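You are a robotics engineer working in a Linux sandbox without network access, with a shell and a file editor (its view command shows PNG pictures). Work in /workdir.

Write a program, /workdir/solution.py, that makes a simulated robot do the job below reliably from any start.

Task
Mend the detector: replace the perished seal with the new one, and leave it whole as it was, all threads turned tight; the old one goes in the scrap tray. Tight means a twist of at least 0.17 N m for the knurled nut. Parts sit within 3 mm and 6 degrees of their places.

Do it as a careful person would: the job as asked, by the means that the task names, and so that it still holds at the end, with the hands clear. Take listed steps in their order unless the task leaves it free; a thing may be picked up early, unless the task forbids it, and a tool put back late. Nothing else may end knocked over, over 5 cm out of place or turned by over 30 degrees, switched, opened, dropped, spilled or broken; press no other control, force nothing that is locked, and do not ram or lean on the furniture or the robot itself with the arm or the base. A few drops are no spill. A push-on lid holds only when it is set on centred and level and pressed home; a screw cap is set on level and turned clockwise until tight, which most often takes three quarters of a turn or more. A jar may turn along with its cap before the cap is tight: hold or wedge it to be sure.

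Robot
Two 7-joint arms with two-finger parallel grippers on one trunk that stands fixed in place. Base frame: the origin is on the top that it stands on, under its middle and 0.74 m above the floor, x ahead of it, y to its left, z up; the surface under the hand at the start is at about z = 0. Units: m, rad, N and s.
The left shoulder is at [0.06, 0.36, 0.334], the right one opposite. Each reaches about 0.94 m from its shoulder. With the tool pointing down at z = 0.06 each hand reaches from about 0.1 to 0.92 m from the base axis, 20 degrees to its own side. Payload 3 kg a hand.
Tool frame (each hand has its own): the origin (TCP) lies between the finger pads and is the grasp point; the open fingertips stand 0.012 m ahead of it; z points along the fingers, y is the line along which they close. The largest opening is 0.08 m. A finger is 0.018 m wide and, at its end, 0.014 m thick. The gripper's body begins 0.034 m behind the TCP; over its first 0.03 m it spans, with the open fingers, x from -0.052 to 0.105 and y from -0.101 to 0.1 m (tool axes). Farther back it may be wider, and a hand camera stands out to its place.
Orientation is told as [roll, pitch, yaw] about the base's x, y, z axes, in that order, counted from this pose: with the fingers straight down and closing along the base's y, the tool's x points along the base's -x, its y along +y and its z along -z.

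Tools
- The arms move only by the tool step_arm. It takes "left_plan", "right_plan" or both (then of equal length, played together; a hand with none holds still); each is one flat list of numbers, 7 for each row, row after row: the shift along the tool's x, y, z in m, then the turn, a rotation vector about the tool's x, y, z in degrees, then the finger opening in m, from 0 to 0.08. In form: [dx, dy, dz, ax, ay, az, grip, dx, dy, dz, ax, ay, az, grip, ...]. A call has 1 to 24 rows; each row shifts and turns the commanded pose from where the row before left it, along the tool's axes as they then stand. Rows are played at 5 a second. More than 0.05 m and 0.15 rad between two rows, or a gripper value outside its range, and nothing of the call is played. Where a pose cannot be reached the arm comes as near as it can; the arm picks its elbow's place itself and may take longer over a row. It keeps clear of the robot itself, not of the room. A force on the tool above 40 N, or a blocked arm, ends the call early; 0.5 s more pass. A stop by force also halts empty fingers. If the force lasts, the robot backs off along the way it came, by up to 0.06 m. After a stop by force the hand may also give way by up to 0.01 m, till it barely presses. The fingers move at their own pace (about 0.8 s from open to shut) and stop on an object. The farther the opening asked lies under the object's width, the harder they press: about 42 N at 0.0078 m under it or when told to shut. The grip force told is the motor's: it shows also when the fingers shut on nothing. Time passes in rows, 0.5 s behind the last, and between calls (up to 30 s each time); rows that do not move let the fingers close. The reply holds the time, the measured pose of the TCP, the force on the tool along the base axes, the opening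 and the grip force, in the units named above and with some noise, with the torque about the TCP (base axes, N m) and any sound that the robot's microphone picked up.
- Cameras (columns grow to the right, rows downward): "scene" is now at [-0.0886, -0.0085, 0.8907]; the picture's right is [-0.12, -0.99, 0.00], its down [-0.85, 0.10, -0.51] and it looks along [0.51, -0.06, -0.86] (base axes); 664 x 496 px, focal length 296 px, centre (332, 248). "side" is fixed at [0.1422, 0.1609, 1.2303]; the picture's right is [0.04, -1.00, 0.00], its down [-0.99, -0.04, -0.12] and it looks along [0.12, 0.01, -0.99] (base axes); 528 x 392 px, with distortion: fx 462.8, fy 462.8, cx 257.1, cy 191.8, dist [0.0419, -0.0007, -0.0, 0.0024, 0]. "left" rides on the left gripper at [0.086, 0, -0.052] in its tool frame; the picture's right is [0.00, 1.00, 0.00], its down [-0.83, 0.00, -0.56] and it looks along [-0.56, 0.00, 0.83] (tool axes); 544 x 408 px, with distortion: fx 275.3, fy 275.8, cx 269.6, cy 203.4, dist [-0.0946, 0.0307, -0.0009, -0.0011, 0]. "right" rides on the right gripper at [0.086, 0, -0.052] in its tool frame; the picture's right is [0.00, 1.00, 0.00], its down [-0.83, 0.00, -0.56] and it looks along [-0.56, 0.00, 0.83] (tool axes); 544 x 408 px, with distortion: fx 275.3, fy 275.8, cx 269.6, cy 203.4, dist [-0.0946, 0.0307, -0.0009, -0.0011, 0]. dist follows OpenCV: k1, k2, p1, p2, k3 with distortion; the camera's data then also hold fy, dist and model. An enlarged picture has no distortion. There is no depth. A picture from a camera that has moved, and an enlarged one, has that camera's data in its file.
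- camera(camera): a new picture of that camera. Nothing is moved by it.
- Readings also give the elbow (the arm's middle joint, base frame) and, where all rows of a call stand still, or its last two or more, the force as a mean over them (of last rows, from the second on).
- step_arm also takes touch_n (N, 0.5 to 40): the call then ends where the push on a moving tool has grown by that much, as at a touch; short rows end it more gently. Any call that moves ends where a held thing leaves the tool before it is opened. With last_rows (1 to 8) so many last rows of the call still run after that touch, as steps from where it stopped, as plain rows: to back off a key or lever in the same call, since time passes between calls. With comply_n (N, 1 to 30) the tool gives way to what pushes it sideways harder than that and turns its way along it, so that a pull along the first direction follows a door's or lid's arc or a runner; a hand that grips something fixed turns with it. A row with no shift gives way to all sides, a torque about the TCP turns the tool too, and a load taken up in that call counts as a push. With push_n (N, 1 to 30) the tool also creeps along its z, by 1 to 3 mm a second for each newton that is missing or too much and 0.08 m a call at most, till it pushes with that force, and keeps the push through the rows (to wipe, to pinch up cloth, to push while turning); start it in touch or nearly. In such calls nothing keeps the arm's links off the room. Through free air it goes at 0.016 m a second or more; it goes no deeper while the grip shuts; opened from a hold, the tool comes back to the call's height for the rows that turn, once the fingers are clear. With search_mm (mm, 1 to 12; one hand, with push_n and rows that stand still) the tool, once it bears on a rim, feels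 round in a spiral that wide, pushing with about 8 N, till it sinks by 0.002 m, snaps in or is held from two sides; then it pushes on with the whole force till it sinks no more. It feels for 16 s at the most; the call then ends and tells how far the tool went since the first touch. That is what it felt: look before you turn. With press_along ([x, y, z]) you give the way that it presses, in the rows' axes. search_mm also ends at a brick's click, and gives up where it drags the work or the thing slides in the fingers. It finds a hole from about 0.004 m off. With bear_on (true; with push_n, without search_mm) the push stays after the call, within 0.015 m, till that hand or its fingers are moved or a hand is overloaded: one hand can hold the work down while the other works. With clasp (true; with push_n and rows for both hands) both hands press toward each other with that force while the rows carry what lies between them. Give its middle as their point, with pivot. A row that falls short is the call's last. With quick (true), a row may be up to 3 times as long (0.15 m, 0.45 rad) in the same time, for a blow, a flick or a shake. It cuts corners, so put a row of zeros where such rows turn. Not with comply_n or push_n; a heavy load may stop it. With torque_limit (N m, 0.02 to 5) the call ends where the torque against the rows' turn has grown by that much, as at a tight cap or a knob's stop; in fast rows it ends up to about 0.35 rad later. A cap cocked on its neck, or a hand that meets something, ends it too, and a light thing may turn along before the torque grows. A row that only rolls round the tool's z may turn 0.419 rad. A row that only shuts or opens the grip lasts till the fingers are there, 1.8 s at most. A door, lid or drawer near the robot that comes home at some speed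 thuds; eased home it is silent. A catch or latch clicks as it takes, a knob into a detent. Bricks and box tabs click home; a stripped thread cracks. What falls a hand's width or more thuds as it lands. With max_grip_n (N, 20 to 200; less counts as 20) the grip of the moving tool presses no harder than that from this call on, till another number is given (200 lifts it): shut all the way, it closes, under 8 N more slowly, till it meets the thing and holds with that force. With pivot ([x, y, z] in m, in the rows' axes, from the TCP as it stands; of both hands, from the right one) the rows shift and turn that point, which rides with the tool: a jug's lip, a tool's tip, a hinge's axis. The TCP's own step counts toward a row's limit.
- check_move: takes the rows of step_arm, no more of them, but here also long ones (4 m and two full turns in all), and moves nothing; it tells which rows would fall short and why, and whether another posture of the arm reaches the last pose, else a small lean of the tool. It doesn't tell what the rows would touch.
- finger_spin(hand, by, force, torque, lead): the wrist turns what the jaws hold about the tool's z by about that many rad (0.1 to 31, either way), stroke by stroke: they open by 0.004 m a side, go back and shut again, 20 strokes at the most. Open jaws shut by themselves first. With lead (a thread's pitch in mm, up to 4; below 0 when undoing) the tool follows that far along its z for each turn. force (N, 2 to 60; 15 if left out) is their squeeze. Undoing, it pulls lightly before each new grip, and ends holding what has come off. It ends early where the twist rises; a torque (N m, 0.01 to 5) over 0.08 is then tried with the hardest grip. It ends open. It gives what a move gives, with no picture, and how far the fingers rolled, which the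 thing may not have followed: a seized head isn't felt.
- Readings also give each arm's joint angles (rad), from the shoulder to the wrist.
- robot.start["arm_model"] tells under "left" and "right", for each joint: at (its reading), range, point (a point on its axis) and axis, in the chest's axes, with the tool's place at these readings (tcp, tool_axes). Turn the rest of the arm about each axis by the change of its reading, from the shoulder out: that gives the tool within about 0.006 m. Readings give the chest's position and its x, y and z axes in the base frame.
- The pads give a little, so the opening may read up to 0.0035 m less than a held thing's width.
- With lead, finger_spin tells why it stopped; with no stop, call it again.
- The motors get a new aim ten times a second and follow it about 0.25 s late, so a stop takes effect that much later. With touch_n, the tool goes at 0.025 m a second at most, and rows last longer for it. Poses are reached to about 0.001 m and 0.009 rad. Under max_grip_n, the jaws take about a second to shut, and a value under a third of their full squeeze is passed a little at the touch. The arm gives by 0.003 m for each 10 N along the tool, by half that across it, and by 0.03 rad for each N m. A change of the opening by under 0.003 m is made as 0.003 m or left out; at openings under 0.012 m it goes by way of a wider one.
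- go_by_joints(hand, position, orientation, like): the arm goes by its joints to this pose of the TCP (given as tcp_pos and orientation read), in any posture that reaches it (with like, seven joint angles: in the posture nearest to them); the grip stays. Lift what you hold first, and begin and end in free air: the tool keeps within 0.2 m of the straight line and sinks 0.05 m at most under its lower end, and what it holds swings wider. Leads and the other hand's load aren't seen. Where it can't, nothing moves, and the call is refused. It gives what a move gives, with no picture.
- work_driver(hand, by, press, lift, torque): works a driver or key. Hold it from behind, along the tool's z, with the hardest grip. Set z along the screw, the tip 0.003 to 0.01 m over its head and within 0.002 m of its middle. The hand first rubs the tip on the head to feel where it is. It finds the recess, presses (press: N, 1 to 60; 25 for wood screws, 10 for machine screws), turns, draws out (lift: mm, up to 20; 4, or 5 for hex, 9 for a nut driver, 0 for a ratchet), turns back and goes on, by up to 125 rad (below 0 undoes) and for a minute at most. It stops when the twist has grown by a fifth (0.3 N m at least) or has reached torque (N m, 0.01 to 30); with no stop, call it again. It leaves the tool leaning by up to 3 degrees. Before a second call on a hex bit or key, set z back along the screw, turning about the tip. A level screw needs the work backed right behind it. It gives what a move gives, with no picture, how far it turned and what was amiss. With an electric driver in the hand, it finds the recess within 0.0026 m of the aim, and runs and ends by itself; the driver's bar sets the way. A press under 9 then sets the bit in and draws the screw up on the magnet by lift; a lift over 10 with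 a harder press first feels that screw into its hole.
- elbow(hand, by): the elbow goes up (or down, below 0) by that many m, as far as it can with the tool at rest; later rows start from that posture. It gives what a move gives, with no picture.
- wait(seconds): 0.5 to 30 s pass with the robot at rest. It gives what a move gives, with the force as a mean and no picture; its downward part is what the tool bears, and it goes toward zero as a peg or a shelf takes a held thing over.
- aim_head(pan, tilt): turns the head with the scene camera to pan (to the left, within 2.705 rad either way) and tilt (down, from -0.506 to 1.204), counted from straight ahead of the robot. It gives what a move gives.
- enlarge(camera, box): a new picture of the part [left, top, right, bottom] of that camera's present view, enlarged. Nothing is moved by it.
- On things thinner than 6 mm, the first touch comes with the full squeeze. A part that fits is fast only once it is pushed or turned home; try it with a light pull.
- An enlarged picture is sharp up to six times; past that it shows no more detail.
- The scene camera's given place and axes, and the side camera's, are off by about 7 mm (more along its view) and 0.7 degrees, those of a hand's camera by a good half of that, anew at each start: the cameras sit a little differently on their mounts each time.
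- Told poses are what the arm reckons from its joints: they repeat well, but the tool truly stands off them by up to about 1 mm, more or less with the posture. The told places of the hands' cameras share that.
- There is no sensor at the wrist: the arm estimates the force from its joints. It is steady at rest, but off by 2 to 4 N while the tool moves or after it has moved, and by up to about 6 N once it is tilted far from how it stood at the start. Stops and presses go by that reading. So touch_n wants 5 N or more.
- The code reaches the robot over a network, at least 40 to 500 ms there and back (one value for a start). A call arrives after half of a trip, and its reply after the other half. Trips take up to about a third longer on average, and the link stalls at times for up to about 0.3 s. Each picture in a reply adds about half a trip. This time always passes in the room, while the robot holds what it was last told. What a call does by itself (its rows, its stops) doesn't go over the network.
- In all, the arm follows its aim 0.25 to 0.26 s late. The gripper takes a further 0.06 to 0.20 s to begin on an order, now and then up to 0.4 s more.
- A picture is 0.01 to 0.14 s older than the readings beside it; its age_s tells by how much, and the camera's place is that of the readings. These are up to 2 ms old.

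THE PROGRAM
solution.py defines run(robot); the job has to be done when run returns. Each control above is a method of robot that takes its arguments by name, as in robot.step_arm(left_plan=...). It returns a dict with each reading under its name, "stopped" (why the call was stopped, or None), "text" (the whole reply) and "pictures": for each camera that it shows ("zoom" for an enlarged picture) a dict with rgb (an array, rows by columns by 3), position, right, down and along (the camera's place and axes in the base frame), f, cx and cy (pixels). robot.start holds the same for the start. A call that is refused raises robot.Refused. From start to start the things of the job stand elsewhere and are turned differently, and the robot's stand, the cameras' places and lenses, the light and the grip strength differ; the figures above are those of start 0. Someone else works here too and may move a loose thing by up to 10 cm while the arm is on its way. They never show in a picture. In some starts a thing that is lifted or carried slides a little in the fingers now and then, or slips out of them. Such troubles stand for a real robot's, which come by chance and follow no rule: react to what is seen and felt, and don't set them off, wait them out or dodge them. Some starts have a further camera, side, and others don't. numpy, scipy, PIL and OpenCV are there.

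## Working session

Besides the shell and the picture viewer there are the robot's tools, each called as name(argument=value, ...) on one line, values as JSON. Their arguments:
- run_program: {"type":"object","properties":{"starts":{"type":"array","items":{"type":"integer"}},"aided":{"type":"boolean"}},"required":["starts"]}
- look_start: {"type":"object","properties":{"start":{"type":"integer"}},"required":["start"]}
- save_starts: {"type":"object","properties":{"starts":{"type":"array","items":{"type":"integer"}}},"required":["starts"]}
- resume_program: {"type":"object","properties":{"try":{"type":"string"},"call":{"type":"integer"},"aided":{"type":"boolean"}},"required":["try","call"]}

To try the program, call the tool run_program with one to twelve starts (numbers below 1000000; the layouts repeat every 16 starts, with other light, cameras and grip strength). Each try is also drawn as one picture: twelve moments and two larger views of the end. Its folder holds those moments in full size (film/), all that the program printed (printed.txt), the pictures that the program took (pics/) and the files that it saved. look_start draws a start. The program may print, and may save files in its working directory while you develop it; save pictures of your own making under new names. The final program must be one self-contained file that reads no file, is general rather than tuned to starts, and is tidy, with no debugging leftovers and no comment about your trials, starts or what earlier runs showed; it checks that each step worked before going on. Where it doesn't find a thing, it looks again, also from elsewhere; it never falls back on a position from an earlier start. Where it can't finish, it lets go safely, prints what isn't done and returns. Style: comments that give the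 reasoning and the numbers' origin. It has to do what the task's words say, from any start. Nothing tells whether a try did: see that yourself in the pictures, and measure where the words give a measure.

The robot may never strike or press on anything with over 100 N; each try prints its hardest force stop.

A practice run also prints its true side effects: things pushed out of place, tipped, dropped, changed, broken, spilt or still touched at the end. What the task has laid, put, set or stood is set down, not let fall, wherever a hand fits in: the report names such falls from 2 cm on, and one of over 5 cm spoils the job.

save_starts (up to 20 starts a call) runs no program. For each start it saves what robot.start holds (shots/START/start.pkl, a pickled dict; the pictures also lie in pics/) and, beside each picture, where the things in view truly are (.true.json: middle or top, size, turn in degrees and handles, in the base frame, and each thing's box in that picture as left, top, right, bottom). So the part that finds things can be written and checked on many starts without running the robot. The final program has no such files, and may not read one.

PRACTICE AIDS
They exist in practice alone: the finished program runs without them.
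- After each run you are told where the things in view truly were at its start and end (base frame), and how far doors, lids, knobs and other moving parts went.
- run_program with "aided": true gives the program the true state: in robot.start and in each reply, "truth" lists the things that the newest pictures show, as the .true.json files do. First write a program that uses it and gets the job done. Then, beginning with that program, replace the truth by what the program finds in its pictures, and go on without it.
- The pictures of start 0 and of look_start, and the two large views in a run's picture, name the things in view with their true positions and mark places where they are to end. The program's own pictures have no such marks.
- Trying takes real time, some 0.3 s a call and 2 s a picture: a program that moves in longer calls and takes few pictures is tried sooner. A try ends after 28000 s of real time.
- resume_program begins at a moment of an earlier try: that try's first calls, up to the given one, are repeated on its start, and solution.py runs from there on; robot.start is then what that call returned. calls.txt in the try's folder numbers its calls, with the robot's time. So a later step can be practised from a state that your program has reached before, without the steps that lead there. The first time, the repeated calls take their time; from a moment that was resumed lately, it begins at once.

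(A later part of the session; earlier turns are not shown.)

View /tmp/s83.png

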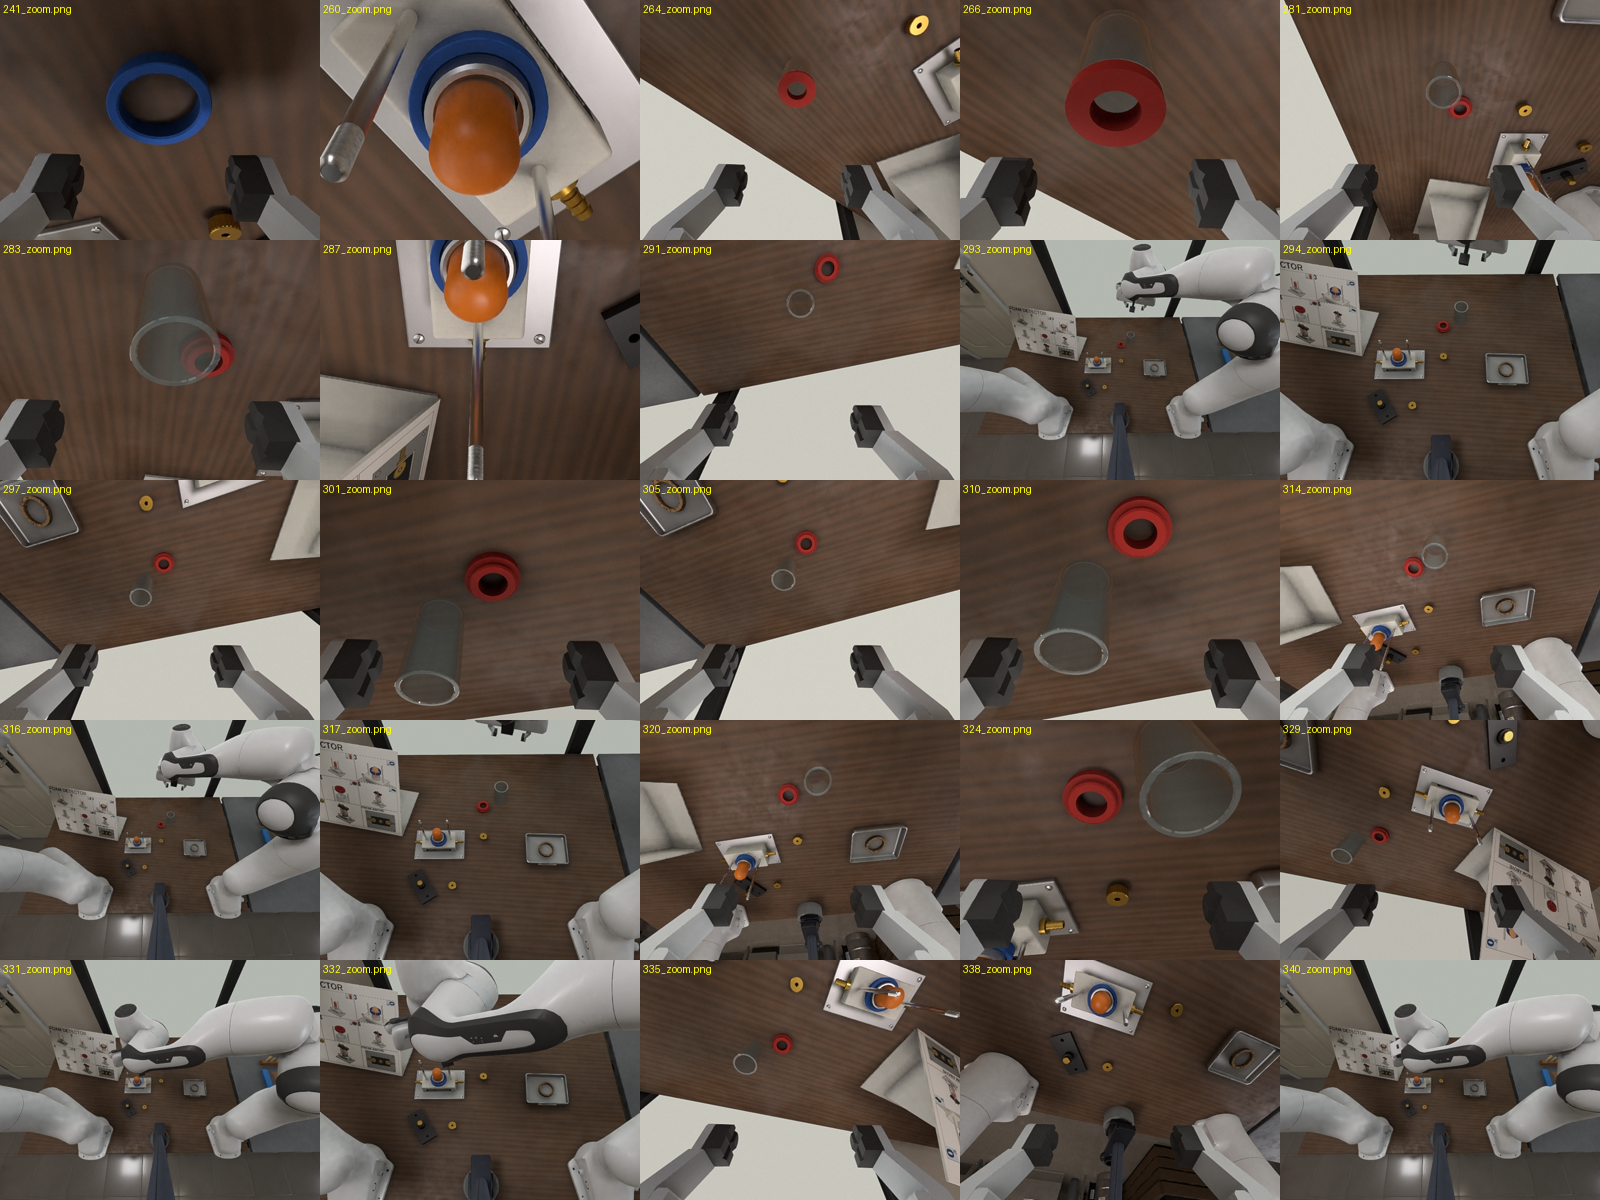

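```bash
cd /workdir && sed -n 272,520p src/d_job.py
```

```text
        if misfit > 2:
            raise Trouble("the pictures of the detector do not agree")
        self.set_detector(centre, yaw)
        # The head camera is off by much the same shift all over the table.
        self.shifts["scene"] += centre - seen_from_head.place
        for view, camera in ((scene, "scene"), (wide[0], "right"), (wide[1], "right")):
            view.set_mount(self.mounts[camera], self.shifts[camera])
            self.top.add(view)

        self.things = [self.detector, self.head, self.tube, self.old_seal, *self.nuts]
        self.top.measure(self.things)
        for thing in (self.new_seal, self.tray):
            found = [c for view in (scene, *wide) for c in self.candidates(view, thing, Top.CENTRE, 0.5)]
            if found:
                self.put_at(thing, max(found, key=lambda c: c.score))
            else:
                thing.place = centre.copy()
                if not self.search(thing, lambda _: True):
                    raise Trouble(f"the {thing.name} is not to be found")
            self.things.append(thing)
            note("found", thing.name, thing.place, thing.yaw)
        self.top.measure(self.things)

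    def set_detector(self, centre, yaw):
        self.detector.place, self.detector.yaw, self.head.yaw = centre, yaw, yaw
        for part, along in ((self.nuts[0], -STUD), (self.nuts[1], STUD), (self.head, 0),
                            (self.tube, 0), (self.old_seal, 0)):
            part.place = part.home = centre + along * heading(yaw) + part.kind.seat * UP
        self.new_seal.home = self.old_seal.home

    # ----------------------------------------------------------------- planning

    def room(self, points, *left_out):
        """The least distance from these points (last two axes) to anything on the table."""
        gaps = [thing_gap(points, t) for t in self.others(*left_out)] + [self.top.gap(points) + 0.005]
        return np.min(gaps, axis=0).min(axis=-1)

    def first_in_reach(self, poses, what, way=lambda pose: [pose.at(ABOVE)]):
        start = self.hand.pose
        for pose in poses[:40]:
            if self.hand.can_reach([start.at(max(ABOVE, start.place[2])), *way(pose), pose]):
                return pose
        raise OutOfReach(f"{what} is out of reach")

    def best_grasp(self, thing, tip=False):
        """The grasp with room enough round the hand and the least turning. The hand leans
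        only to get at a thing in a tight place, or to tip a fallen nut towards its hub."""
        kind, easy = thing.kind, easy_yaw(thing.place)
        yaws = (easy + np.arange(-135, 136, 15) if kind.round or kind is HEAD_BY_BOSS
                else nearest_angle(thing.yaw, easy) + np.array([0, -180, 180]))
        left_out = (thing, self.tray) if thing in self.nuts else (thing,)   # a nut may lie in the tray
        choices = []
        for yaw in yaws[abs(yaws - easy) < 140]:
            flipped = not kind.round and abs(nearest_angle(yaw, thing.yaw) - thing.yaw) > 90
            for pitch in ((0, *ASLANT) if not tip else TIPPING if kind.round else [TIPPING[int(flipped)]]):
                pose = grasp_pose(kind, thing.place, yaw, pitch)
                room = self.room(hand_points(pose, kind.opening), *left_out)
                if room > 0.001:
                    choices.append((min(room, 0.025) - 2e-5 * abs(yaw - self.hand.aim.yaw)
                                    - 0.03 * outward(pose)
                                    - 0.017 * (pitch != 0) - 0.018 * (flipped and kind is HEAD), pose))
        return self.first_in_reach([pose for _, pose in sorted(choices, key=lambda c: -c[0])],
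                                   f"the {thing.name}")

    def between_studs(self, z):
        """The upright hand over the float. Its palm and camera bar pass the studs only at
        32 to 50 degrees off their line."""
        side = 39 if self.hand.aim.yaw > self.detector.yaw + 5 else -39
        return Pose(at_height(self.detector.place, z), self.detector.yaw + side)

    def laying_pose(self, place, yaw):
        """The pose in which the held thing just stands on this place."""
        kind, pitch = self.hold.thing.kind, self.hold.pose.pitch
        if kind is OLD_SEAL:
            return scrap_pose(place, yaw)
        pitch = min((0, *ASLANT, *TIPPING), key=lambda planned: abs(planned - pitch))
        if pitch in TIPPING:
            pitch = sum(TIPPING) - pitch    # tipped by 70 degrees, a nut falls the other 20
        return grasp_pose(kind, place, yaw, pitch)

    def parking_pose(self):
        """Where to stand the held thing: near the detector, out of the way of later steps."""
        kind = self.hold.thing.kind
        spots = grid(self.detector.place, 0.45, 0.025, 0).reshape(-1, 3)
        # A fallen nut needs room all round for the leaning hand.
        spots = spots[self.room(spots[:, None]) > (0.1 if kind in FALLEN else kind.radius + 0.025)]
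        free = np.array([block_gap(self.kept_free, spot, 0, 0, 0, kind.radius, kind.height).min()
                         for spot in spots])
        # Close to its shoulder or the trunk the arm is cramped; past the detector it leans over it.
        from_shoulder = np.linalg.norm(spots - SHOULDER, axis=1)
        cost = (np.linalg.norm(spots - self.detector.place, axis=1) + 20 * np.maximum(0.03 - free, 0)
                + 0.3 * ~self.top.inland(spots)
                + 2 * np.maximum((0.42 if kind in FALLEN else 0.33) - from_shoulder, 0)
                + 3 * np.maximum(0.15 - spots[:, 0], 0)
                + 2 * np.maximum(from_shoulder - apart(self.detector.place, SHOULDER), 0))

        def tips(pose):
            """A fallen nut may have to be tipped again from there, either way."""
            return [Pose(pose.place, pose.yaw, pitch) for pitch in TIPPING if kind in FALLEN]

        def awkward(pose):
            tight = max(0.03 - self.room(hand_points(pose, kind.opening)), 0)
            return 10 * tight + 0.5 * outward(pose)

        choices = []
        for i in np.argsort(cost)[:120 if kind in FALLEN else 80]:
            for side in (0, -30, 30, -60, 60, -90, 90):
                pose = self.laying_pose(spots[i], easy_yaw(spots[i]) + side)
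                choices.append((cost[i] + sum(awkward(p) for p in [pose, *tips(pose)])
                                + 3e-4 * abs(pose.yaw - self.hand.aim.yaw), pose))
        return self.first_in_reach([pose for _, pose in sorted(choices, key=lambda c: c[0])],
                                   "every free place", lambda pose: [pose.at(ABOVE), *tips(pose)])

    def sideways_grasp(self):
        """The nearly level grasp of the seal on its seat. The hand comes in 38 degrees off
        the studs' line, where the fingers pass on both sides of one stud, and stays 0.012
        short of the axis, since its palm meets that stud at 0.010."""
        poses = []
        for way in self.detector.yaw + np.array([38, -38, 142, -142]):
            place = at_height(self.detector.place - 0.012 * heading(way), 0.0552)
            poses += [Pose(place, nearest_angle(way - 180, easy_yaw(place)), SIDEWAYS)]

        def worth(pose):
            room = self.room(hand_points(pose, OLD_SEAL.opening), *self.others(self.tray))
            # The wrist likes the fingers to point 30 degrees left of the line from the shoulder,
            # or more; further right, its fifth joint comes to its end.
            return min(room, 0.012) - 5e-5 * ((pose.yaw + 195 - easy_yaw(pose.place)) % 360)

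        return self.first_in_reach(sorted(poses, key=worth, reverse=True), "the perished seal",
                                   lambda pose: [self.upright(pose), pose.at(0.225)])

    @staticmethod
    def upright(pose):
        """The pose over the studs from which the hand tilts to this one: tilting uses up
        some of the last joint's range."""
        yaw = pose.yaw + np.clip(easy_yaw(pose.place) - pose.yaw, -70, 70)
        return Pose(at_height(pose.place, 0.225), yaw)

    def tray_pose(self):
        """Where the hand lays the seal in the tray, along one of the tray's sides."""
        yaws = nearest_angle(self.tray.yaw, self.hand.aim.yaw, 90) + np.arange(-180, 181, 90)
        poses = [scrap_pose(at_height(self.tray.place, TRAY_FLOOR), yaw) for yaw in yaws]

        def worth(pose):
            return (min(self.room(hand_points(pose, 0.058), self.tray), 0.02)
                    - 3e-5 * abs(pose.yaw - self.hand.aim.yaw))

        return self.first_in_reach(sorted(poses, key=worth, reverse=True), "the scrap tray")

    def beside_tray(self):
        """Where the hand comes down to the tray. A held seal is carried in low from 0.13
        aside, if there is room: from high up, it would fall in and not be laid there."""
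        over = self.tray_pose().at(OVER_RIM)

        def room(pose):
            points = np.concatenate([hand_points(pose, 0.058), pose.place + circle(0.035, -0.028)[:, 0]])
            return min(self.room(points + share * (over.place - pose.place), self.tray)
                       for share in (0, 0.25, 0.5, 0.75))

        # From these sides the camera has the tray in view.
        poses = [over.moved(0.13 * heading(over.yaw + side)) for side in range(-90, 91, 30)]
        poses = sorted((pose for pose in poses if self.hold and room(pose) > 0.012),
                       key=lambda pose: apart(pose.place, self.detector.place))
        return self.first_in_reach(poses + [over], "the scrap tray")

    def keep_room(self):
        """Note where the hand will be for the seals, so that nothing is parked there."""
        tray = [scrap_pose(self.tray.place, self.tray.yaw + turn) for turn in (0, 90, 180, 270)]
        self.kept_free = np.concatenate(
            [hand_points(self.sideways_grasp(), 0.08), hand_points(self.best_grasp(self.new_seal), 0.08)]
            + [hand_points(pose, 0.06) for pose in tray])

    # ----------------------------------------------------------------- handling

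    def clear_height(self, start, goal):
        """The lowest height at which the way from one pose to the other clears everything."""
        def gaps(pose):
            points = hand_points(pose, self.hand.opening)
            if self.hold:
                kind = self.hold.thing.kind
                foot = circle(kind.radius, -kind.hold_z - 0.005, count=12)[:, 0] + pose.place
                points = np.concatenate([points, foot])
            return min(thing_gap(points, t).min() for t in self.others()), self.top.gap(points).min()

        lowest = max(start.place[2], goal.place[2])
        for z in np.arange(lowest, max(lowest, CEILING) + 0.001, 0.01):
            way = np.array([gaps(p) for p in [start.at(z)] + start.at(z).towards(goal.at(z), 0.015, 10)])
            # Things that are only guessed to be tall may stand as near as at the ends.
            if way[:, 0].min() > 0.014 and way[:, 1].min() >= min(0.015, way[0, 1], way[-1, 1]):
                break
        return z

    def travel(self, goal):
        """Go up, across and down to a pose."""
        start = self.hand.pose
        if apart(start.place, goal.place) > 0.01 or abs(start.angles - goal.angles).max() > 5:
            z = self.clear_height(start, goal)
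            if z > start.place[2] + 0.002:
                self.hand.go(start.at(z))
            if z > goal.place[2] + 0.002:
                self.hand.go(goal.at(z))
        self.hand.go(goal, step=0.03)

    def right_hand(self):
        """Stand the hand upright, as low as may be, if it leans so that the wrist is bent
        backwards. Rising like that, the wrist would swing round to the ends of its joints."""
        start = self.hand.pose
        if abs(start.pitch) > 5 and self.hand.now["right_joint angles"][5] < 0:
            upright = Pose(start.place, start.yaw)
            z = self.clear_height(start.at(max(start.place[2], 0.05)), upright)
            self.hand.go(start.at(z))
            self.hand.go(upright.at(z))

    def come_over(self, plan):
        """Go high over a planned pose and look round; plan anew if things have been moved."""
        for _ in range(3):
            pose = plan()
            self.travel(pose.at(ABOVE + 0.01))
            if not self.notice_moves():
                break
        return pose

    def holds(self, kind):
        least = kind.width - (0.012 if kind.soft else 0.003)
        return self.hand.grips and least < self.hand.width < kind.width + 0.003

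    def slide_in_hand(self):
        """How far the held part has slid down in the fingers, to about a millimetre."""
        kind, pose = self.hold.thing.kind, self.hand.pose
        view = self.look(at=pose.place, half=kind.radius + 0.015)
        view.open[:] = 1                # the fingers are beside the part, not in front of it
        offsets, score = view.fit(kind.edges, pose.place - (kind.hold_z + 0.003) * UP, pose.axes @ DOWNWARD,
                                  [0, 0, 0.008, 0, 0, 0])
        note("depth", self.hold.thing.name, 3 - offsets[2] * 1000, score)
        return 0.003 - offsets[2] if score > 0.25 else 0.0

    def take_hold(self, thing):
        if not self.holds(thing.kind):
            raise Trouble(f"the fingers did not get the {thing.name}")
        self.hold = Hold(thing, self.hand.pose, self.hand.width)

    def check_hold(self):
        """After a slip the jaws may shut on something else, such as the tube's gasket alone."""
        kind = self.hold.thing.kind
        if not self.holds(kind) or not kind.soft and abs(self.hand.width - self.hold.width) > 0.001:
            raise Slipped(f"the {self.hold.thing.name} has slipped")

    def grasp(self, thing, pose):
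        """From above: down round the thing, shut on it and lift it off what it stands on."""
```

```bash
cd /workdir && sed -n 520,748p src/d_job.py
```

```text
        """From above: down round the thing, shut on it and lift it off what it stands on."""
        hand, kind = self.hand, thing.kind
        over = pose.at(thing.place[2] + kind.height + 0.02)
        hand.opening = kind.opening
        self.travel(over.at(np.clip(hand.pose.place[2], over.place[2], over.place[2] + 0.025)))
        hand.settle(over)
        # A part that has fallen back may hang high on the detector: then the palm meets it.
        if hand.feel(pose) > 0.003 and not thing.on_detector:
            raise Trouble(f"the fingers met something on the way down to the {thing.name}")
        hand.shut_on(kind)
        self.take_hold(thing)
        if hand.feel(pose.at(hand.pose.place[2] + 0.035), touch=15) > 0.003:
            raise Slipped(f"the {thing.name} does not come up")
        self.check_hold()
        self.right_hand()

    def let_go(self, place, opening=None):
        thing, self.hold = self.hold.thing, None
        self.hand.jaws(opening or thing.kind.opening)
        thing.place, thing.yaw = place, self.hand.pose.yaw

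    def lower(self, pose):
        """Bring the held part straight down until it bears, slowly over the last 8 mm;
        gives how far that is above the pose."""
        # With a seal, which gives, or with a leaning hand the fingertips would bear first.
        end = pose.raised(0 if self.hold.thing.kind.soft or pose.pitch else -0.005)
        if not self.hand.feel(pose.raised(0.008)):
            self.hand.go(end, step=0.0012, touch=6)
            if self.hand.pose.place[2] > pose.place[2] + 0.002:
                self.hand.feel(end, step=0.0012)
        note("above", self.hold.thing.name, self.hand.pose.place[2] - pose.place[2])
        return self.hand.pose.place[2] - pose.place[2]

    def park(self):
        """Stand the held part on a free place."""
        thing, pose = self.hold.thing, self.come_over(self.parking_pose)
        note("park", thing.name, pose.place, pose.yaw)
        self.hand.go(pose.raised(0.04), step=0.03)
        self.check_hold()
        if self.lower(pose) > 0.016:
            raise Trouble(f"the {thing.name} met something on its way to the table")
        self.let_go(at_height(pose.place, 0))
        if thing is self.head:
            thing.kind = HEAD
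        self.hand.go(pose.at(thing.kind.height + HOVER), step=0.02)
        self.right_hand()

    def put_on(self, pose, feel_from):
        """Carry the held part over its pose on the detector and lower it until it bears there."""
        hand, thing = self.hand, self.hold.thing
        self.travel(pose.at(max(ABOVE, STUD_TOP + thing.kind.hold_z + 0.02)))
        self.check_hold()
        pose = pose.raised(self.slide_in_hand())
        hand.settle(pose.raised(feel_from))
        if self.lower(pose) > 0.003:
            hand.feel_in()
        self.check_hold()
        note("seated", thing.name, hand.pose.place - pose.place)
        return hand.pose.place[2] < pose.place[2] + 0.004

    def recover(self, trouble):
        """After a trouble: put back what has slipped, rise and take an easy posture."""
        hand = self.hand
        if self.hold and (isinstance(trouble, Slipped) or not self.holds(self.hold.thing.kind)):
            thing, taken, here = self.hold.thing, self.hold.pose, hand.pose
            in_place = apart(here.place, taken.place) < 0.005
            if in_place and hand.grips and here.pitch < SIDEWAYS - 5:
                with contextlib.suppress(Slipped):
                    hand.feel(taken, step=0.002)
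            if in_place or not hand.grips:
                # It has fallen straight down: onto its seat if over that, else to the table.
                under = thing.home if apart(here.place, thing.home) < 0.016 else at_height(here.place, 0)
                self.let_go(thing.place if in_place else under)
        if self.hold is None and hand.grips:
            hand.jaws(min(hand.width + 0.015, 0.08))
        with contextlib.suppress(OutOfReach):   # as high as the arm gets
            self.right_hand()
            if hand.pose.place[2] < ABOVE and hand.feel(hand.pose.at(ABOVE), touch=15):
                raise Trouble("the hand is caught")
            hand.go(hand.pose.at(CEILING))
        hand.unwind()

    # --------------------------------------------------------------------- nuts

    def round_nut(self, nut, z):
        """Bring the open jaws down round a nut on its stud, square to the head's boss."""
        hand, pose = self.hand, Pose(at_height(nut.home, z), self.detector.yaw)
        hand.opening = NUT.opening
        self.travel(pose.at(ABOVE))
        hand.settle(pose.at(0.195))
        if hand.feel(pose) > 0.002:
            raise Trouble("the fingers met something on the way down to a nut")
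        hand.opening = NUT_FREE
        return pose

    def aside(self, pose, angle):
        return Pose(pose.place, self.detector.yaw + angle)

    def leave_nut(self, pose):
        """Turn square again before rising: aslant, the palm may reach under the other shoulder."""
        self.hand.go(pose)
        self.hand.go(pose.at(ABOVE), step=0.02)

    def feel_studs(self):
        """The camera is off by 1 to 2 mm, too much for turning a nut. Jaws that shut on a
        fixed nut draw the hand to its middle: twice, crosswise, that gives its place to 0.2 mm."""
        studs = []
        for nut in self.nuts[::-1]:
            pose, across, distances = self.round_nut(nut, NUT.seat + NUT.hold_z + 0.001), [], []
            for angle in (45, -45):
                self.hand.go(self.aside(pose, angle))
                self.hand.shut_on(NUT)
                if not self.holds(NUT):
                    raise Trouble("a nut is not where it was seen")
                across.append(self.hand.pose.axes[:2, 1])
                distances.append(across[-1] @ self.hand.pose.place[:2])
                self.hand.jaws(NUT_FREE)
            studs.insert(0, at_height(np.linalg.solve(across, distances), 0))
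            self.leave_nut(pose)
        centre, line = (studs[0] + studs[1]) / 2, studs[1] - studs[0]
        note("felt", centre * 1000, np.linalg.norm(line) * 1000, np.degrees(np.arctan2(line[1], line[0])))
        if abs(np.linalg.norm(line) - 2 * STUD) > 0.002 or apart(centre, self.detector.place) > 0.005:
            raise Trouble("the studs do not feel to be where they were seen")
        self.shifts["right"] += centre - self.detector.place
        self.set_detector(centre, nearest_angle(np.degrees(np.arctan2(line[1], line[0])), self.detector.yaw))
        self.keep_room()

    def spin_nut(self, way, strokes, lead=PITCH, shut=NUT.shut):
        """Strokes of grip, turn, open and turn back (way 1 undoes), following the thread."""
        self.hand.twist(strokes * [(shut, way * STROKE, way * lead * STROKE / 360),
                                   (NUT_FREE, -way * STROKE, 0)])

    def unscrew(self, nut):
        """Run a nut off its thread and lift it; a light pull tells whether it is free."""
        hand = self.hand
        pose = self.round_nut(nut, nut.place[2] + NUT.hold_z)
        hand.go(self.aside(pose, -STROKE / 2))
        hand.shut_on(NUT)
        if not self.holds(NUT):
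            raise Trouble("a nut is no longer on its stud")
        loose = nut.home + THREAD * UP
        if nut.place[2] < loose[2]:
            self.spin_nut(1, 1, shut=0.0)       # the hardest grip breaks it loose
            self.spin_nut(1, round(THREAD / PITCH * 360 / STROKE) - 1)
        nut.place = loose
        for _ in range(8):
            hand.go(Pose(loose + NUT.hold_z * UP, self.detector.yaw - STROKE / 2))
            self.spin_nut(1, 1, lead=0)
            hand.twist([(NUT.shut, STROKE, 0)])
            self.take_hold(nut)
            if not hand.feel(self.hold.pose.raised(0.012), step=0.002, touch=8):
                hand.go(hand.pose.at(ABOVE), step=0.005, touch=15)
                return self.check_hold()
            note("still on")
            hand.go(self.hold.pose, step=0.002, touch=7)
            self.let_go(loose, NUT_FREE)
        raise Trouble("a nut does not come off")

    def screw_on(self, nut):
        """Set the held nut on its stud and run it down to a turn short of the head, which
        would tilt if one nut were tight before the other is on."""
        hand, loose = self.hand, nut.home + THREAD * UP
        if not self.put_on(grasp_pose(NUT, loose, self.detector.yaw + STROKE / 2), 0.016):
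            # A nut that cannot be lifted again has caught the thread, wherever the hand is.
            if not hand.feel(hand.pose.raised(0.012), step=0.002, touch=8):
                raise Trouble("a nut does not go onto its stud")
        hand.twist([(NUT.shut, -STROKE, 0)])
        self.let_go(nut.home, NUT_FREE)
        hand.go(Pose(loose + NUT.hold_z * UP, self.detector.yaw + STROKE / 2))
        self.spin_nut(-1, 17)

    def run_down(self, nut):
        """Turn a nut the rest of the way onto the head, where the twist rises from nothing.
        Slowly, since pads that skid fast over the knurl jolt the hand."""
        pose = self.round_nut(nut, NUT.seat + NUT.hold_z)
        for _ in range(12):
            self.hand.go(self.aside(pose, STROKE / 2))
            self.hand.twist([(NUT.shut, -STROKE, 0)], pace=5)
            twist = self.hand.let_twist_go(NUT_FREE)
            note("snug", twist)
            if twist > 0.06:
                break
        self.leave_nut(pose)

    def tighten(self, nut):
        """Turn a nut with the hardest grip until the pads skid, then measure the twist that
        it holds. That rises and falls with each rib of the knurl, so try at several angles."""
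        hand = self.hand
        self.fit(nut)
        for _ in range(4):
            pose = self.round_nut(nut, NUT.seat + NUT.hold_z)
            hand.go(self.aside(pose, 50))
            hand.twist([(0.0, -100, 0), (NUT_FREE, 100, 0)], pace=6)
            for _ in range(8):
                hand.twist([(0.0, -12, 0)], pace=4)
                twist = hand.let_twist_go(NUT_FREE)
                note("twist", twist)
                if twist >= TIGHT:
                    break
            self.leave_nut(pose)
            if twist >= TIGHT and self.sits(nut):
                return
            self.run_down(nut)
        raise Trouble("a nut does not get tight")

    # -------------------------------------------------------------------- steps

    def seat_pose(self, thing):
        """The hand round the head or the tube in the whole detector."""
        if thing is self.tube:
            return self.between_studs(TUBE.seat + TUBE.hold_z)
        return grasp_pose(HEAD, thing.home, self.detector.yaw)

    def take_off(self, thing):
        """Take a part off the detector and see that it stands upright on the table."""
        if thing is self.head and not self.hold:
            thing.kind = HEAD_BY_BOSS if self.retries and not thing.on_detector else HEAD
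        if thing.on_detector and not self.hold:
            try:
                if thing in self.nuts:
                    self.unscrew(thing)
                else:
                    self.grasp(thing, self.seat_pose(thing))
            except Trouble:
                if not self.hold:       # its place is in doubt: look for it before the next try
                    thing.place = at_height(thing.place, 0)
                raise
        for _ in range(6):
            if self.hold:
```

```bash
cd /workdir && grep -n "enlarge" runs/086_start83/calls.txt | sed -n 28,40p | tr '\n' ';'; echo; sed -n 218,245p runs/086_start83/calls.txt | tr '\n' ';'; ls runs/086_start83/film; ls runs/086_start83/pics | grep png | sort -n | sed -n 28,48p | tr '\n' ' '; cat dev/proxy.py dev/restore.py; cat lg.sh
```

```text
203:203 372.1 s enlarge;221:221 399.5 s enlarge;225:225 403.3 s enlarge;227:227 405.1 s enlarge;241:241 424.6 s enlarge;243:243 426.3 s enlarge;246:246 430.4 s enlarge;250:250 435.2 s enlarge;252:252 436.4 s enlarge;253:253 436.6 s enlarge;256:256 438.4 s enlarge;260:260 446.1 s enlarge;264:264 448.9 s enlarge;
218 396.5 s step_arm;219 398.7 s step_arm;220 399.4 s step_arm;221 399.5 s enlarge;222 399.7 s check_move;223 400.5 s step_arm;224 403.2 s step_arm;225 403.3 s enlarge;226 405.0 s step_arm;227 405.1 s enlarge;228 405.3 s check_move;229 406.6 s step_arm;230 407.5 s step_arm;231 410.1 s step_arm;232 411.8 s step_arm;233 414.0 s step_arm;234 415.3 s step_arm;235 416.4 s step_arm;236 417.8 s step_arm;237 421.0 s go_by_joints;238 421.1 s check_move;239 423.0 s step_arm;240 424.5 s step_arm;241 424.6 s enlarge;242 426.2 s step_arm;243 426.3 s enlarge;244 427.6 s step_arm;245 430.3 s step_arm;00_0s.png
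01_36s.png
02_73s.png
03_127s.png
04_180s.png
05_262s.png
06_366s.png
07_506s.png
08_665s.png
09_826s.png
10_970s.png
11_1107s.png
224_zoom.png 226_zoom.png 232_zoom.png 239_zoom.png 241_zoom.png 260_zoom.png 264_zoom.png 266_zoom.png 281_zoom.png 283_zoom.png 287_zoom.png 291_zoom.png 293_zoom.png 294_zoom.png 297_zoom.png 301_zoom.png 305_zoom.png 310_zoom.png 314_zoom.png 316_zoom.png 317_zoom.png 

# ======== DEV ONLY ========
import re as _re, pickle as _pickle, traceback as _tb
_LOG=open('log.txt','w'); np.set_printoptions(precision=4,suppress=True,linewidth=250)
_T=[0,0]; _YAWS=globals().get('_YAWS',())
def _f(v,k=1,d=1): return '['+' '.join(f'{x*k:.{d}f}' for x in v)+']'
def _s(a):
    if isinstance(a,float): return f'{a:.4g}'
    if isinstance(a,(list,tuple)): return '('+' '.join(_s(x) for x in a)+')'
    return str(a)
def note(*a): print(f'N {_T[0]} t={_T[1]}',*[_s(x) for x in a],file=_LOG,flush=True)
class _Proxy:
    def __init__(s,r): s._r=r; s.start=r.start; s.Refused=r.Refused; s._last={}
    def __getattr__(s,name):
        def call(**kw):
            try: r=getattr(s._r,name)(**kw)
            except s.Refused as x:
                print('R',name,x,file=_LOG,flush=True); raise
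            _T[0]+=1; _T[1]=r.get('time_s',_T[1]); n=_T[0]
            if name=='check_move':
                if 'short' in r['text']: print('c',n,r['text'][:140].replace('\n',' '),file=_LOG,flush=True)
            elif 'right_tcp_pos' in r:
                h='left' if kw.get('hand')=='left' else 'right'
                extra=[l[:200] for l in r['text'].split('\n') if not any(l.startswith(k) for k in ('time_s','left_','right_','chest','head pan','left joints','right joints','stops so','stopped'))]
                st=r['stopped'] or ''
                st='TOUCH' if 'as much as was asked' in st else 'TORQUE' if 'amount asked' in st else ('!! '+st[:220] if st else '')
                a={k:v for k,v in kw.items() if 'plan' not in k and k not in('like','position','orientation','hand')}
                print('m',n,f"t={r['time_s']}",name if name!='step_arm' else len(kw['right_plan'])//7,_f(r[h+'_tcp_pos'],1000),_f(np.degrees(r[h+'_orientation'])),'F'+_f(r[h+'_force']),f"Mz={r[h+'_moment'][2]:.2f} w={r[h+'_grip_width']*1000:.1f} gf={r[h+'_grip_force']}",a or '',st,('!! '+str(extra)) if extra else '','q='+_f(r[h+'_joint angles'],1,2),file=_LOG,flush=True)
            if r.get('pictures'):
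                o=[]
                for t in r.get('truth',[]):
                    if t['name']=='leaflet': continue
                    c=t.get('centre',t.get('top')); x=f"{t['name'].split()[-1] if t['name']!='perished seal' else 'old'}{_f(c,1000,0)}"+(f"y{t.get('yaw'):.0f}" if t['name'] in('vent head','scrap tray')+_YAWS else '')+(f"t{t.get('tilt')}" if t.get('tilt') else '')
                    o.append(x)
                new=[x for x in o if x not in s._last]; s._last={**{k:v for k,v in s._last.items() if k.split('[')[0] not in [y.split('[')[0] for y in o]},**{x:1 for x in o}}
                _TR[0]=r.get('truth')
                print('P',n,kw.get('camera'),' '.join(new),file=_LOG,flush=True)
            return r
        return call
_TR=[None]; _LK=open('looks.jsonl','w')
import json as _json, os as _os
_look=Job.look
def _dev_look(self,camera='right',at=None,half=0.0):
    v=_look(self,camera,at,half); p=self.hand.pose
    print(_json.dumps(dict(n=_T[0],camera=camera,mount=self.mounts[camera].tolist(),table=[float(x) for x in v.table],place=p.place.tolist(),angles=p.angles.tolist(),width=self.hand.width,shift=self.shifts[camera].tolist(),held=self.hold and self.hold.thing.name,truth=_TR[0],things=[(t.name,t.place.tolist(),float(t.yaw)) for t in self.things])),file=_LK,flush=True)
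    if self.hold and camera=='right' and _TR[0]:
        nm={'new seal':'seal'}.get(self.hold.thing.name,self.hold.thing.name)
        c=sorted([t for t in _TR[0] if t['name']==nm],key=lambda t:np.linalg.norm(np.array(t['centre'])-p.place))
        if c: print('H',_T[0],nm,_f((np.array(c[0]['centre'])-p.place)@p.axes-[0,0,self.hold.thing.kind.hold_z-(0.04 if nm=='sight tube' else self.hold.thing.kind.height/2)],1000),'tilt',c[0]['tilt'],'w %.1f'%(self.hand.width*1000),file=_LOG,flush=True)
    return v
Job.look=_dev_look
_run=run
def run(robot):
    try: _run(_Proxy(robot))
    except Exception:
        print(_tb.format_exc(),file=_LOG,flush=True); raise

def restore(robot):
    s=STATE
    r=robot.camera(camera='right'); pics=dict(r['pictures']); pics.update(robot.camera(camera='scene')['pictures'])
    w=robot.wait(seconds=0.5)
    robot.start={**robot.start,**w,'pictures':pics}
    job=Job(robot)
    job.mounts['right']=np.array(s['mount']); job.shifts['right']=np.array(s['shift']); job.tables['right']=s['table']
    if s.get('scene'): job.shifts['scene']=np.array(s['scene'])
    th=s['things']; job.set_detector(np.array(th[0][1]),th[0][2])
    job.things=[job.detector,job.head,job.tube,job.old_seal,*job.nuts,job.new_seal,job.tray]
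    for t,(n,p,y) in zip(job.things,th): t.place,t.yaw=np.array(p),y
    job.top.bare[:]=True
    if s.get('leaflet'): job.top.bare[np.linalg.norm(job.top.points[...,:2]-np.array(s['leaflet'][:2]),axis=-1)<0.12]=False
    if s.get('bare'):
        import zlib,base64
        job.top.bare=np.frombuffer(zlib.decompress(base64.b64decode(s['bare'])),bool).reshape(job.top.bare.shape).copy()
    job.top.measure(job.things)
    if s['held']:
        t=min([t for t in job.things if t.name==s['held']],key=lambda t:apart(t.place,job.hand.pose.place))
        job.hold=Hold(t,job.hand.pose,job.hand.width); job.hand.opening=t.kind.shut
    job.kept_free=np.array([[9.,9,9]])
    return job
#!/bin/bash
# usage: lg.sh rundir [from to]  : full log between call numbers; without: notes only
cd /workdir; R=runs/$1
if [ -z "$2" ]; then grep -E '^N|^H|^P [0-9]+ [a-z]+ .+|!!|^R|Error' $R/log.txt | sed 's/ q=\[[^]]*\]//' | cut -c1-${W:-230}
else awk -v a=$2 -v b=$3 '$2>=a && $2<=b' $R/log.txt | sed "${Q:-s/ q=\[[^]]*\]//}" | cut -c1-${W:-230}; fi
```

```bash
cd /workdir && cat src/a_parts.py
```

```text
"""Change the foam detector's seal with the right arm.

Order of work: nuts off, vent head off, sight tube (with its gasket) off, perished seal
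into the scrap tray, new seal on, tube on, head on, nuts on and tight.

Lengths are in m and angles in degrees. The parts' sizes were measured on the parts, the
hand's are from the robot's description. Where things are comes from the pictures alone.
"""
import contextlib
from dataclasses import dataclass, field, replace

import cv2
import numpy as np
from scipy.optimize import least_squares
from scipy.spatial.transform import Rotation

UP = np.array([0.0, 0.0, 1.0])
DOWNWARD = np.diag([-1.0, 1.0, -1.0])       # the tool's axes at roll = pitch = yaw = 0


def heading(yaw):
    """The level unit vector at this angle from the base's x."""
    return np.array([np.cos(np.radians(yaw)), np.sin(np.radians(yaw)), 0.0])


def turned(roll=0.0, pitch=0.0, yaw=0.0):
    return Rotation.from_euler("xyz", [roll, pitch, yaw], degrees=True).as_matrix()


def at_height(place, z):
    return np.array([place[0], place[1], z])


def apart(a, b):
    """The level distance between two places."""
    return float(np.hypot(a[0] - b[0], a[1] - b[1]))


def nearest_angle(angle, to, period=360):
    return angle + period * np.round((to - angle) / period)


def grid(centre, half, cell, z):
    """A level square of points, rows along y and columns along x."""
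    steps = np.arange(-round(half / cell), round(half / cell) + 1) * cell
    x, y = np.meshgrid(centre[0] + steps, centre[1] + steps)
    return np.stack([x, y, np.full_like(x, z)], axis=-1)


def ramp(value, low, high):
    return np.clip((value - low) / (high - low), 0, 1)


# ------------------------------------------------------------------------- the parts

STUD = 0.041                                # each stud's distance from the detector's axis
STUD_TOP = 0.170
FLOAT_TOP = 0.104
BASE_PLATE = 0.006                          # the top of the plate that the detector stands on
TRAY_FLOOR = 0.004


def circle(radius, z, x=0.0, side=False, count=48):
    """Edge points as rows of (place, tangent, normal of the face that shows the edge)."""
    out = np.array([heading(a) for a in np.arange(count) * 360 / count])
    return np.stack([radius * out + [x, 0, z], np.cross(UP, out),
                     out if side else 0 * out + UP], axis=1)


def rectangle(length, width, z, side=False, corner=0.002):
    rows = []
    for yaw in (0, 90, 180, 270):
        reach, half = (length / 2, width / 2) if yaw % 180 == 0 else (width / 2, length / 2)
        out, along = heading(yaw), heading(yaw + 90)
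        rows += [[reach * out + s * along + z * UP, along, out if side else UP]
                 for s in np.linspace(corner - half, half - corner, 24)]
    return np.array(rows)


def ring(inner, outer):
    return lambda x, y: (np.hypot(x, y) >= inner) & (np.hypot(x, y) <= outer)


def border(length, width, inner, outer):
    """The strip that lies between two distances outside a rectangle (inside it below 0)."""
    def test(x, y):
        beyond = np.maximum(abs(x) - length / 2, abs(y) - width / 2)
        return (beyond >= inner) & (beyond <= outer)
    return test


@dataclass(frozen=True, eq=False)
class Kind:
    """What a thing looks like and how it is held; its origin is the middle of its foot."""
    radius: float               # of a circle round it
    height: float
    colour: str                 # of its top face
    face_z: float               # that face's height
    face: object                # (x, y) -> where the colour is
    around: object              # (x, y) -> where it is not
    edges: np.ndarray
    round: bool = True
    soft: bool = False
    seat: float = 0.0           # the height of its foot in the whole detector
    hold_z: float = 0.0         # the TCP's height over its foot
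    width: float = 0.0          # what the opening reads when it is held
    shut: float = 0.0           # the opening asked to hold it
    opening: float = 0.0        # the opening that passes it


def _brass_tops(x, y, grow=0.0):
    return (np.hypot(abs(x) - STUD, y) < 0.011 + grow) | (np.hypot(x, y) < 0.007 + grow)


def _tipped(edges, pitch, shift):
    rows = edges @ turned(pitch=pitch).T
    rows[:, 0] += shift
    return rows


# The fingertips stand 0.012 ahead of the TCP, so hold_z of 0.013 and more keeps them off
# the face that the part stands on. Rigid parts are asked 5 to 8 mm under their width.
NUT = Kind(0.0125, 0.016, "brass", 0.016, ring(0.005, 0.011), ring(0.021, 0.027),
           np.concatenate([circle(0.0122, 0.016), circle(0.0037, 0.016, count=32)]),
           seat=0.155, hold_z=0.0165, width=0.024, shut=0.019, opening=0.042)
# A nut that has fallen may lie with its hub up, or on its side with the hub along its yaw.
NUT_OVER = replace(NUT, edges=np.concatenate([circle(0.0122, 0.011), circle(0.0075, 0.016, count=32),
                                              circle(0.0037, 0.016, count=32)]))
_KNURL = np.concatenate([circle(0.0122, 0.005, side=True), circle(0.0122, 0.016, side=True)])
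NUT_ON_SIDE = replace(NUT, round=False, height=0.024, edges=np.concatenate(
    [_tipped(np.concatenate([NUT.edges, _KNURL]), -90, [0.0105, 0, 0.012]),
     _tipped(NUT_OVER.edges, 90, [-0.0055, 0, 0.012])]))
FALLEN = (NUT_OVER, NUT_ON_SIDE)
HEAD = Kind(0.060, 0.042, "grey", 0.012,
            lambda x, y: border(0.108, 0.052, -1, -0.003)(x, y) & (np.hypot(x, y) > 0.02),
            border(0.108, 0.052, 0.008, 0.018),
            np.concatenate([rectangle(0.108, 0.052, 0.012), rectangle(0.108, 0.052, 0, True),
                            circle(0.0038, 0.012, STUD, count=16),
                            circle(0.0038, 0.012, -STUD, count=16),
                            circle(0.0078, 0.0415, count=32)]),
            round=False, seat=0.143, hold_z=0.013, width=0.0515, shut=0.044, opening=0.072)
# A fallen head may lie aslant or leave the palm no room across its plate; its boss is round.
HEAD_BY_BOSS = replace(HEAD, hold_z=0.030, width=0.023, shut=0.015, opening=0.05)
# The tube is held well under its loose gasket, with the palm 0.006 over that.
TUBE = Kind(0.025, 0.089, "red", 0.089, ring(0.014, 0.024), ring(0.036, 0.044),
            np.concatenate([circle(0.025, 0.089), circle(0.013, 0.089),
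                            circle(0.025, 0.080, side=True), circle(0.025, 0, side=True)]),
            seat=0.054, hold_z=0.061, width=0.0496, shut=0.044, opening=0.072)
_RING_EDGES = np.concatenate([circle(0.027, 0.012), circle(0.021, 0.012),
                              circle(0.027, 0, side=True)])
# A seal squashes to an oval. At 0.037 it pushes back with 3 N, enough to carry it, and its
# hole stays wide enough to find the float's domed top. The jaws then also miss the float,
# which is loose and 0.030 thick.
NEW_SEAL = Kind(0.027, 0.012, "blue", 0.012, ring(0.021, 0.027),
                lambda x, y: ring(0, 0.009)(x, y) | ring(0.038, 0.044)(x, y), _RING_EDGES,
                soft=True, seat=0.042, hold_z=0.0145, width=0.0365, shut=0.037, opening=0.072)
OLD_SEAL = Kind(0.027, 0.012, "tan", 0.012, NEW_SEAL.face, NEW_SEAL.around, _RING_EDGES,
                soft=True, seat=0.042, hold_z=0.0145, width=0.036, shut=0.036, opening=0.068)
TRAY = Kind(0.089, 0.022, "grey", 0.018, border(0.140, 0.110, -1, -0.006),
            border(0.140, 0.110, 0.008, 0.022), rectangle(0.140, 0.110, 0.022, corner=0.012),
            round=False)
# The whole detector shows as three brass discs in a row on the black head.
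DETECTOR = Kind(0.060, 0.185, "brass", 0.174, _brass_tops,
                lambda x, y: border(0.108, 0.052, -1, 0.004)(x, y) & ~_brass_tops(x, y, 0.007),
                np.concatenate([circle(r, 0.171, x, count=32) for r in (0.0122, 0.0037)
                                for x in (STUD, -STUD)] + [circle(0.0078, 0.1845, count=32)]),
                round=False)


@dataclass(eq=False)
class Thing:
    name: str
    kind: Kind
    place: np.ndarray = field(default_factory=lambda: np.zeros(3))
    yaw: float = 0.0
    score: float = 0.0          # how well it matched in the picture, 0 to 1
    home: np.ndarray = None     # a part's place in the whole detector

    @property
    def on_detector(self):
        return self.place[2] > 0.03 and apart(self.place, self.home) < 0.01

    def face_points(self):
        """Points all over its top face."""
        x, y, _ = grid((0, 0), self.kind.radius, self.kind.radius / 12, 0).reshape(-1, 3).T
        face = np.outer(x, heading(self.yaw)) + np.outer(y, heading(self.yaw + 90))
        return face[self.kind.face(x, y)] + self.place + self.kind.face_z * UP
```

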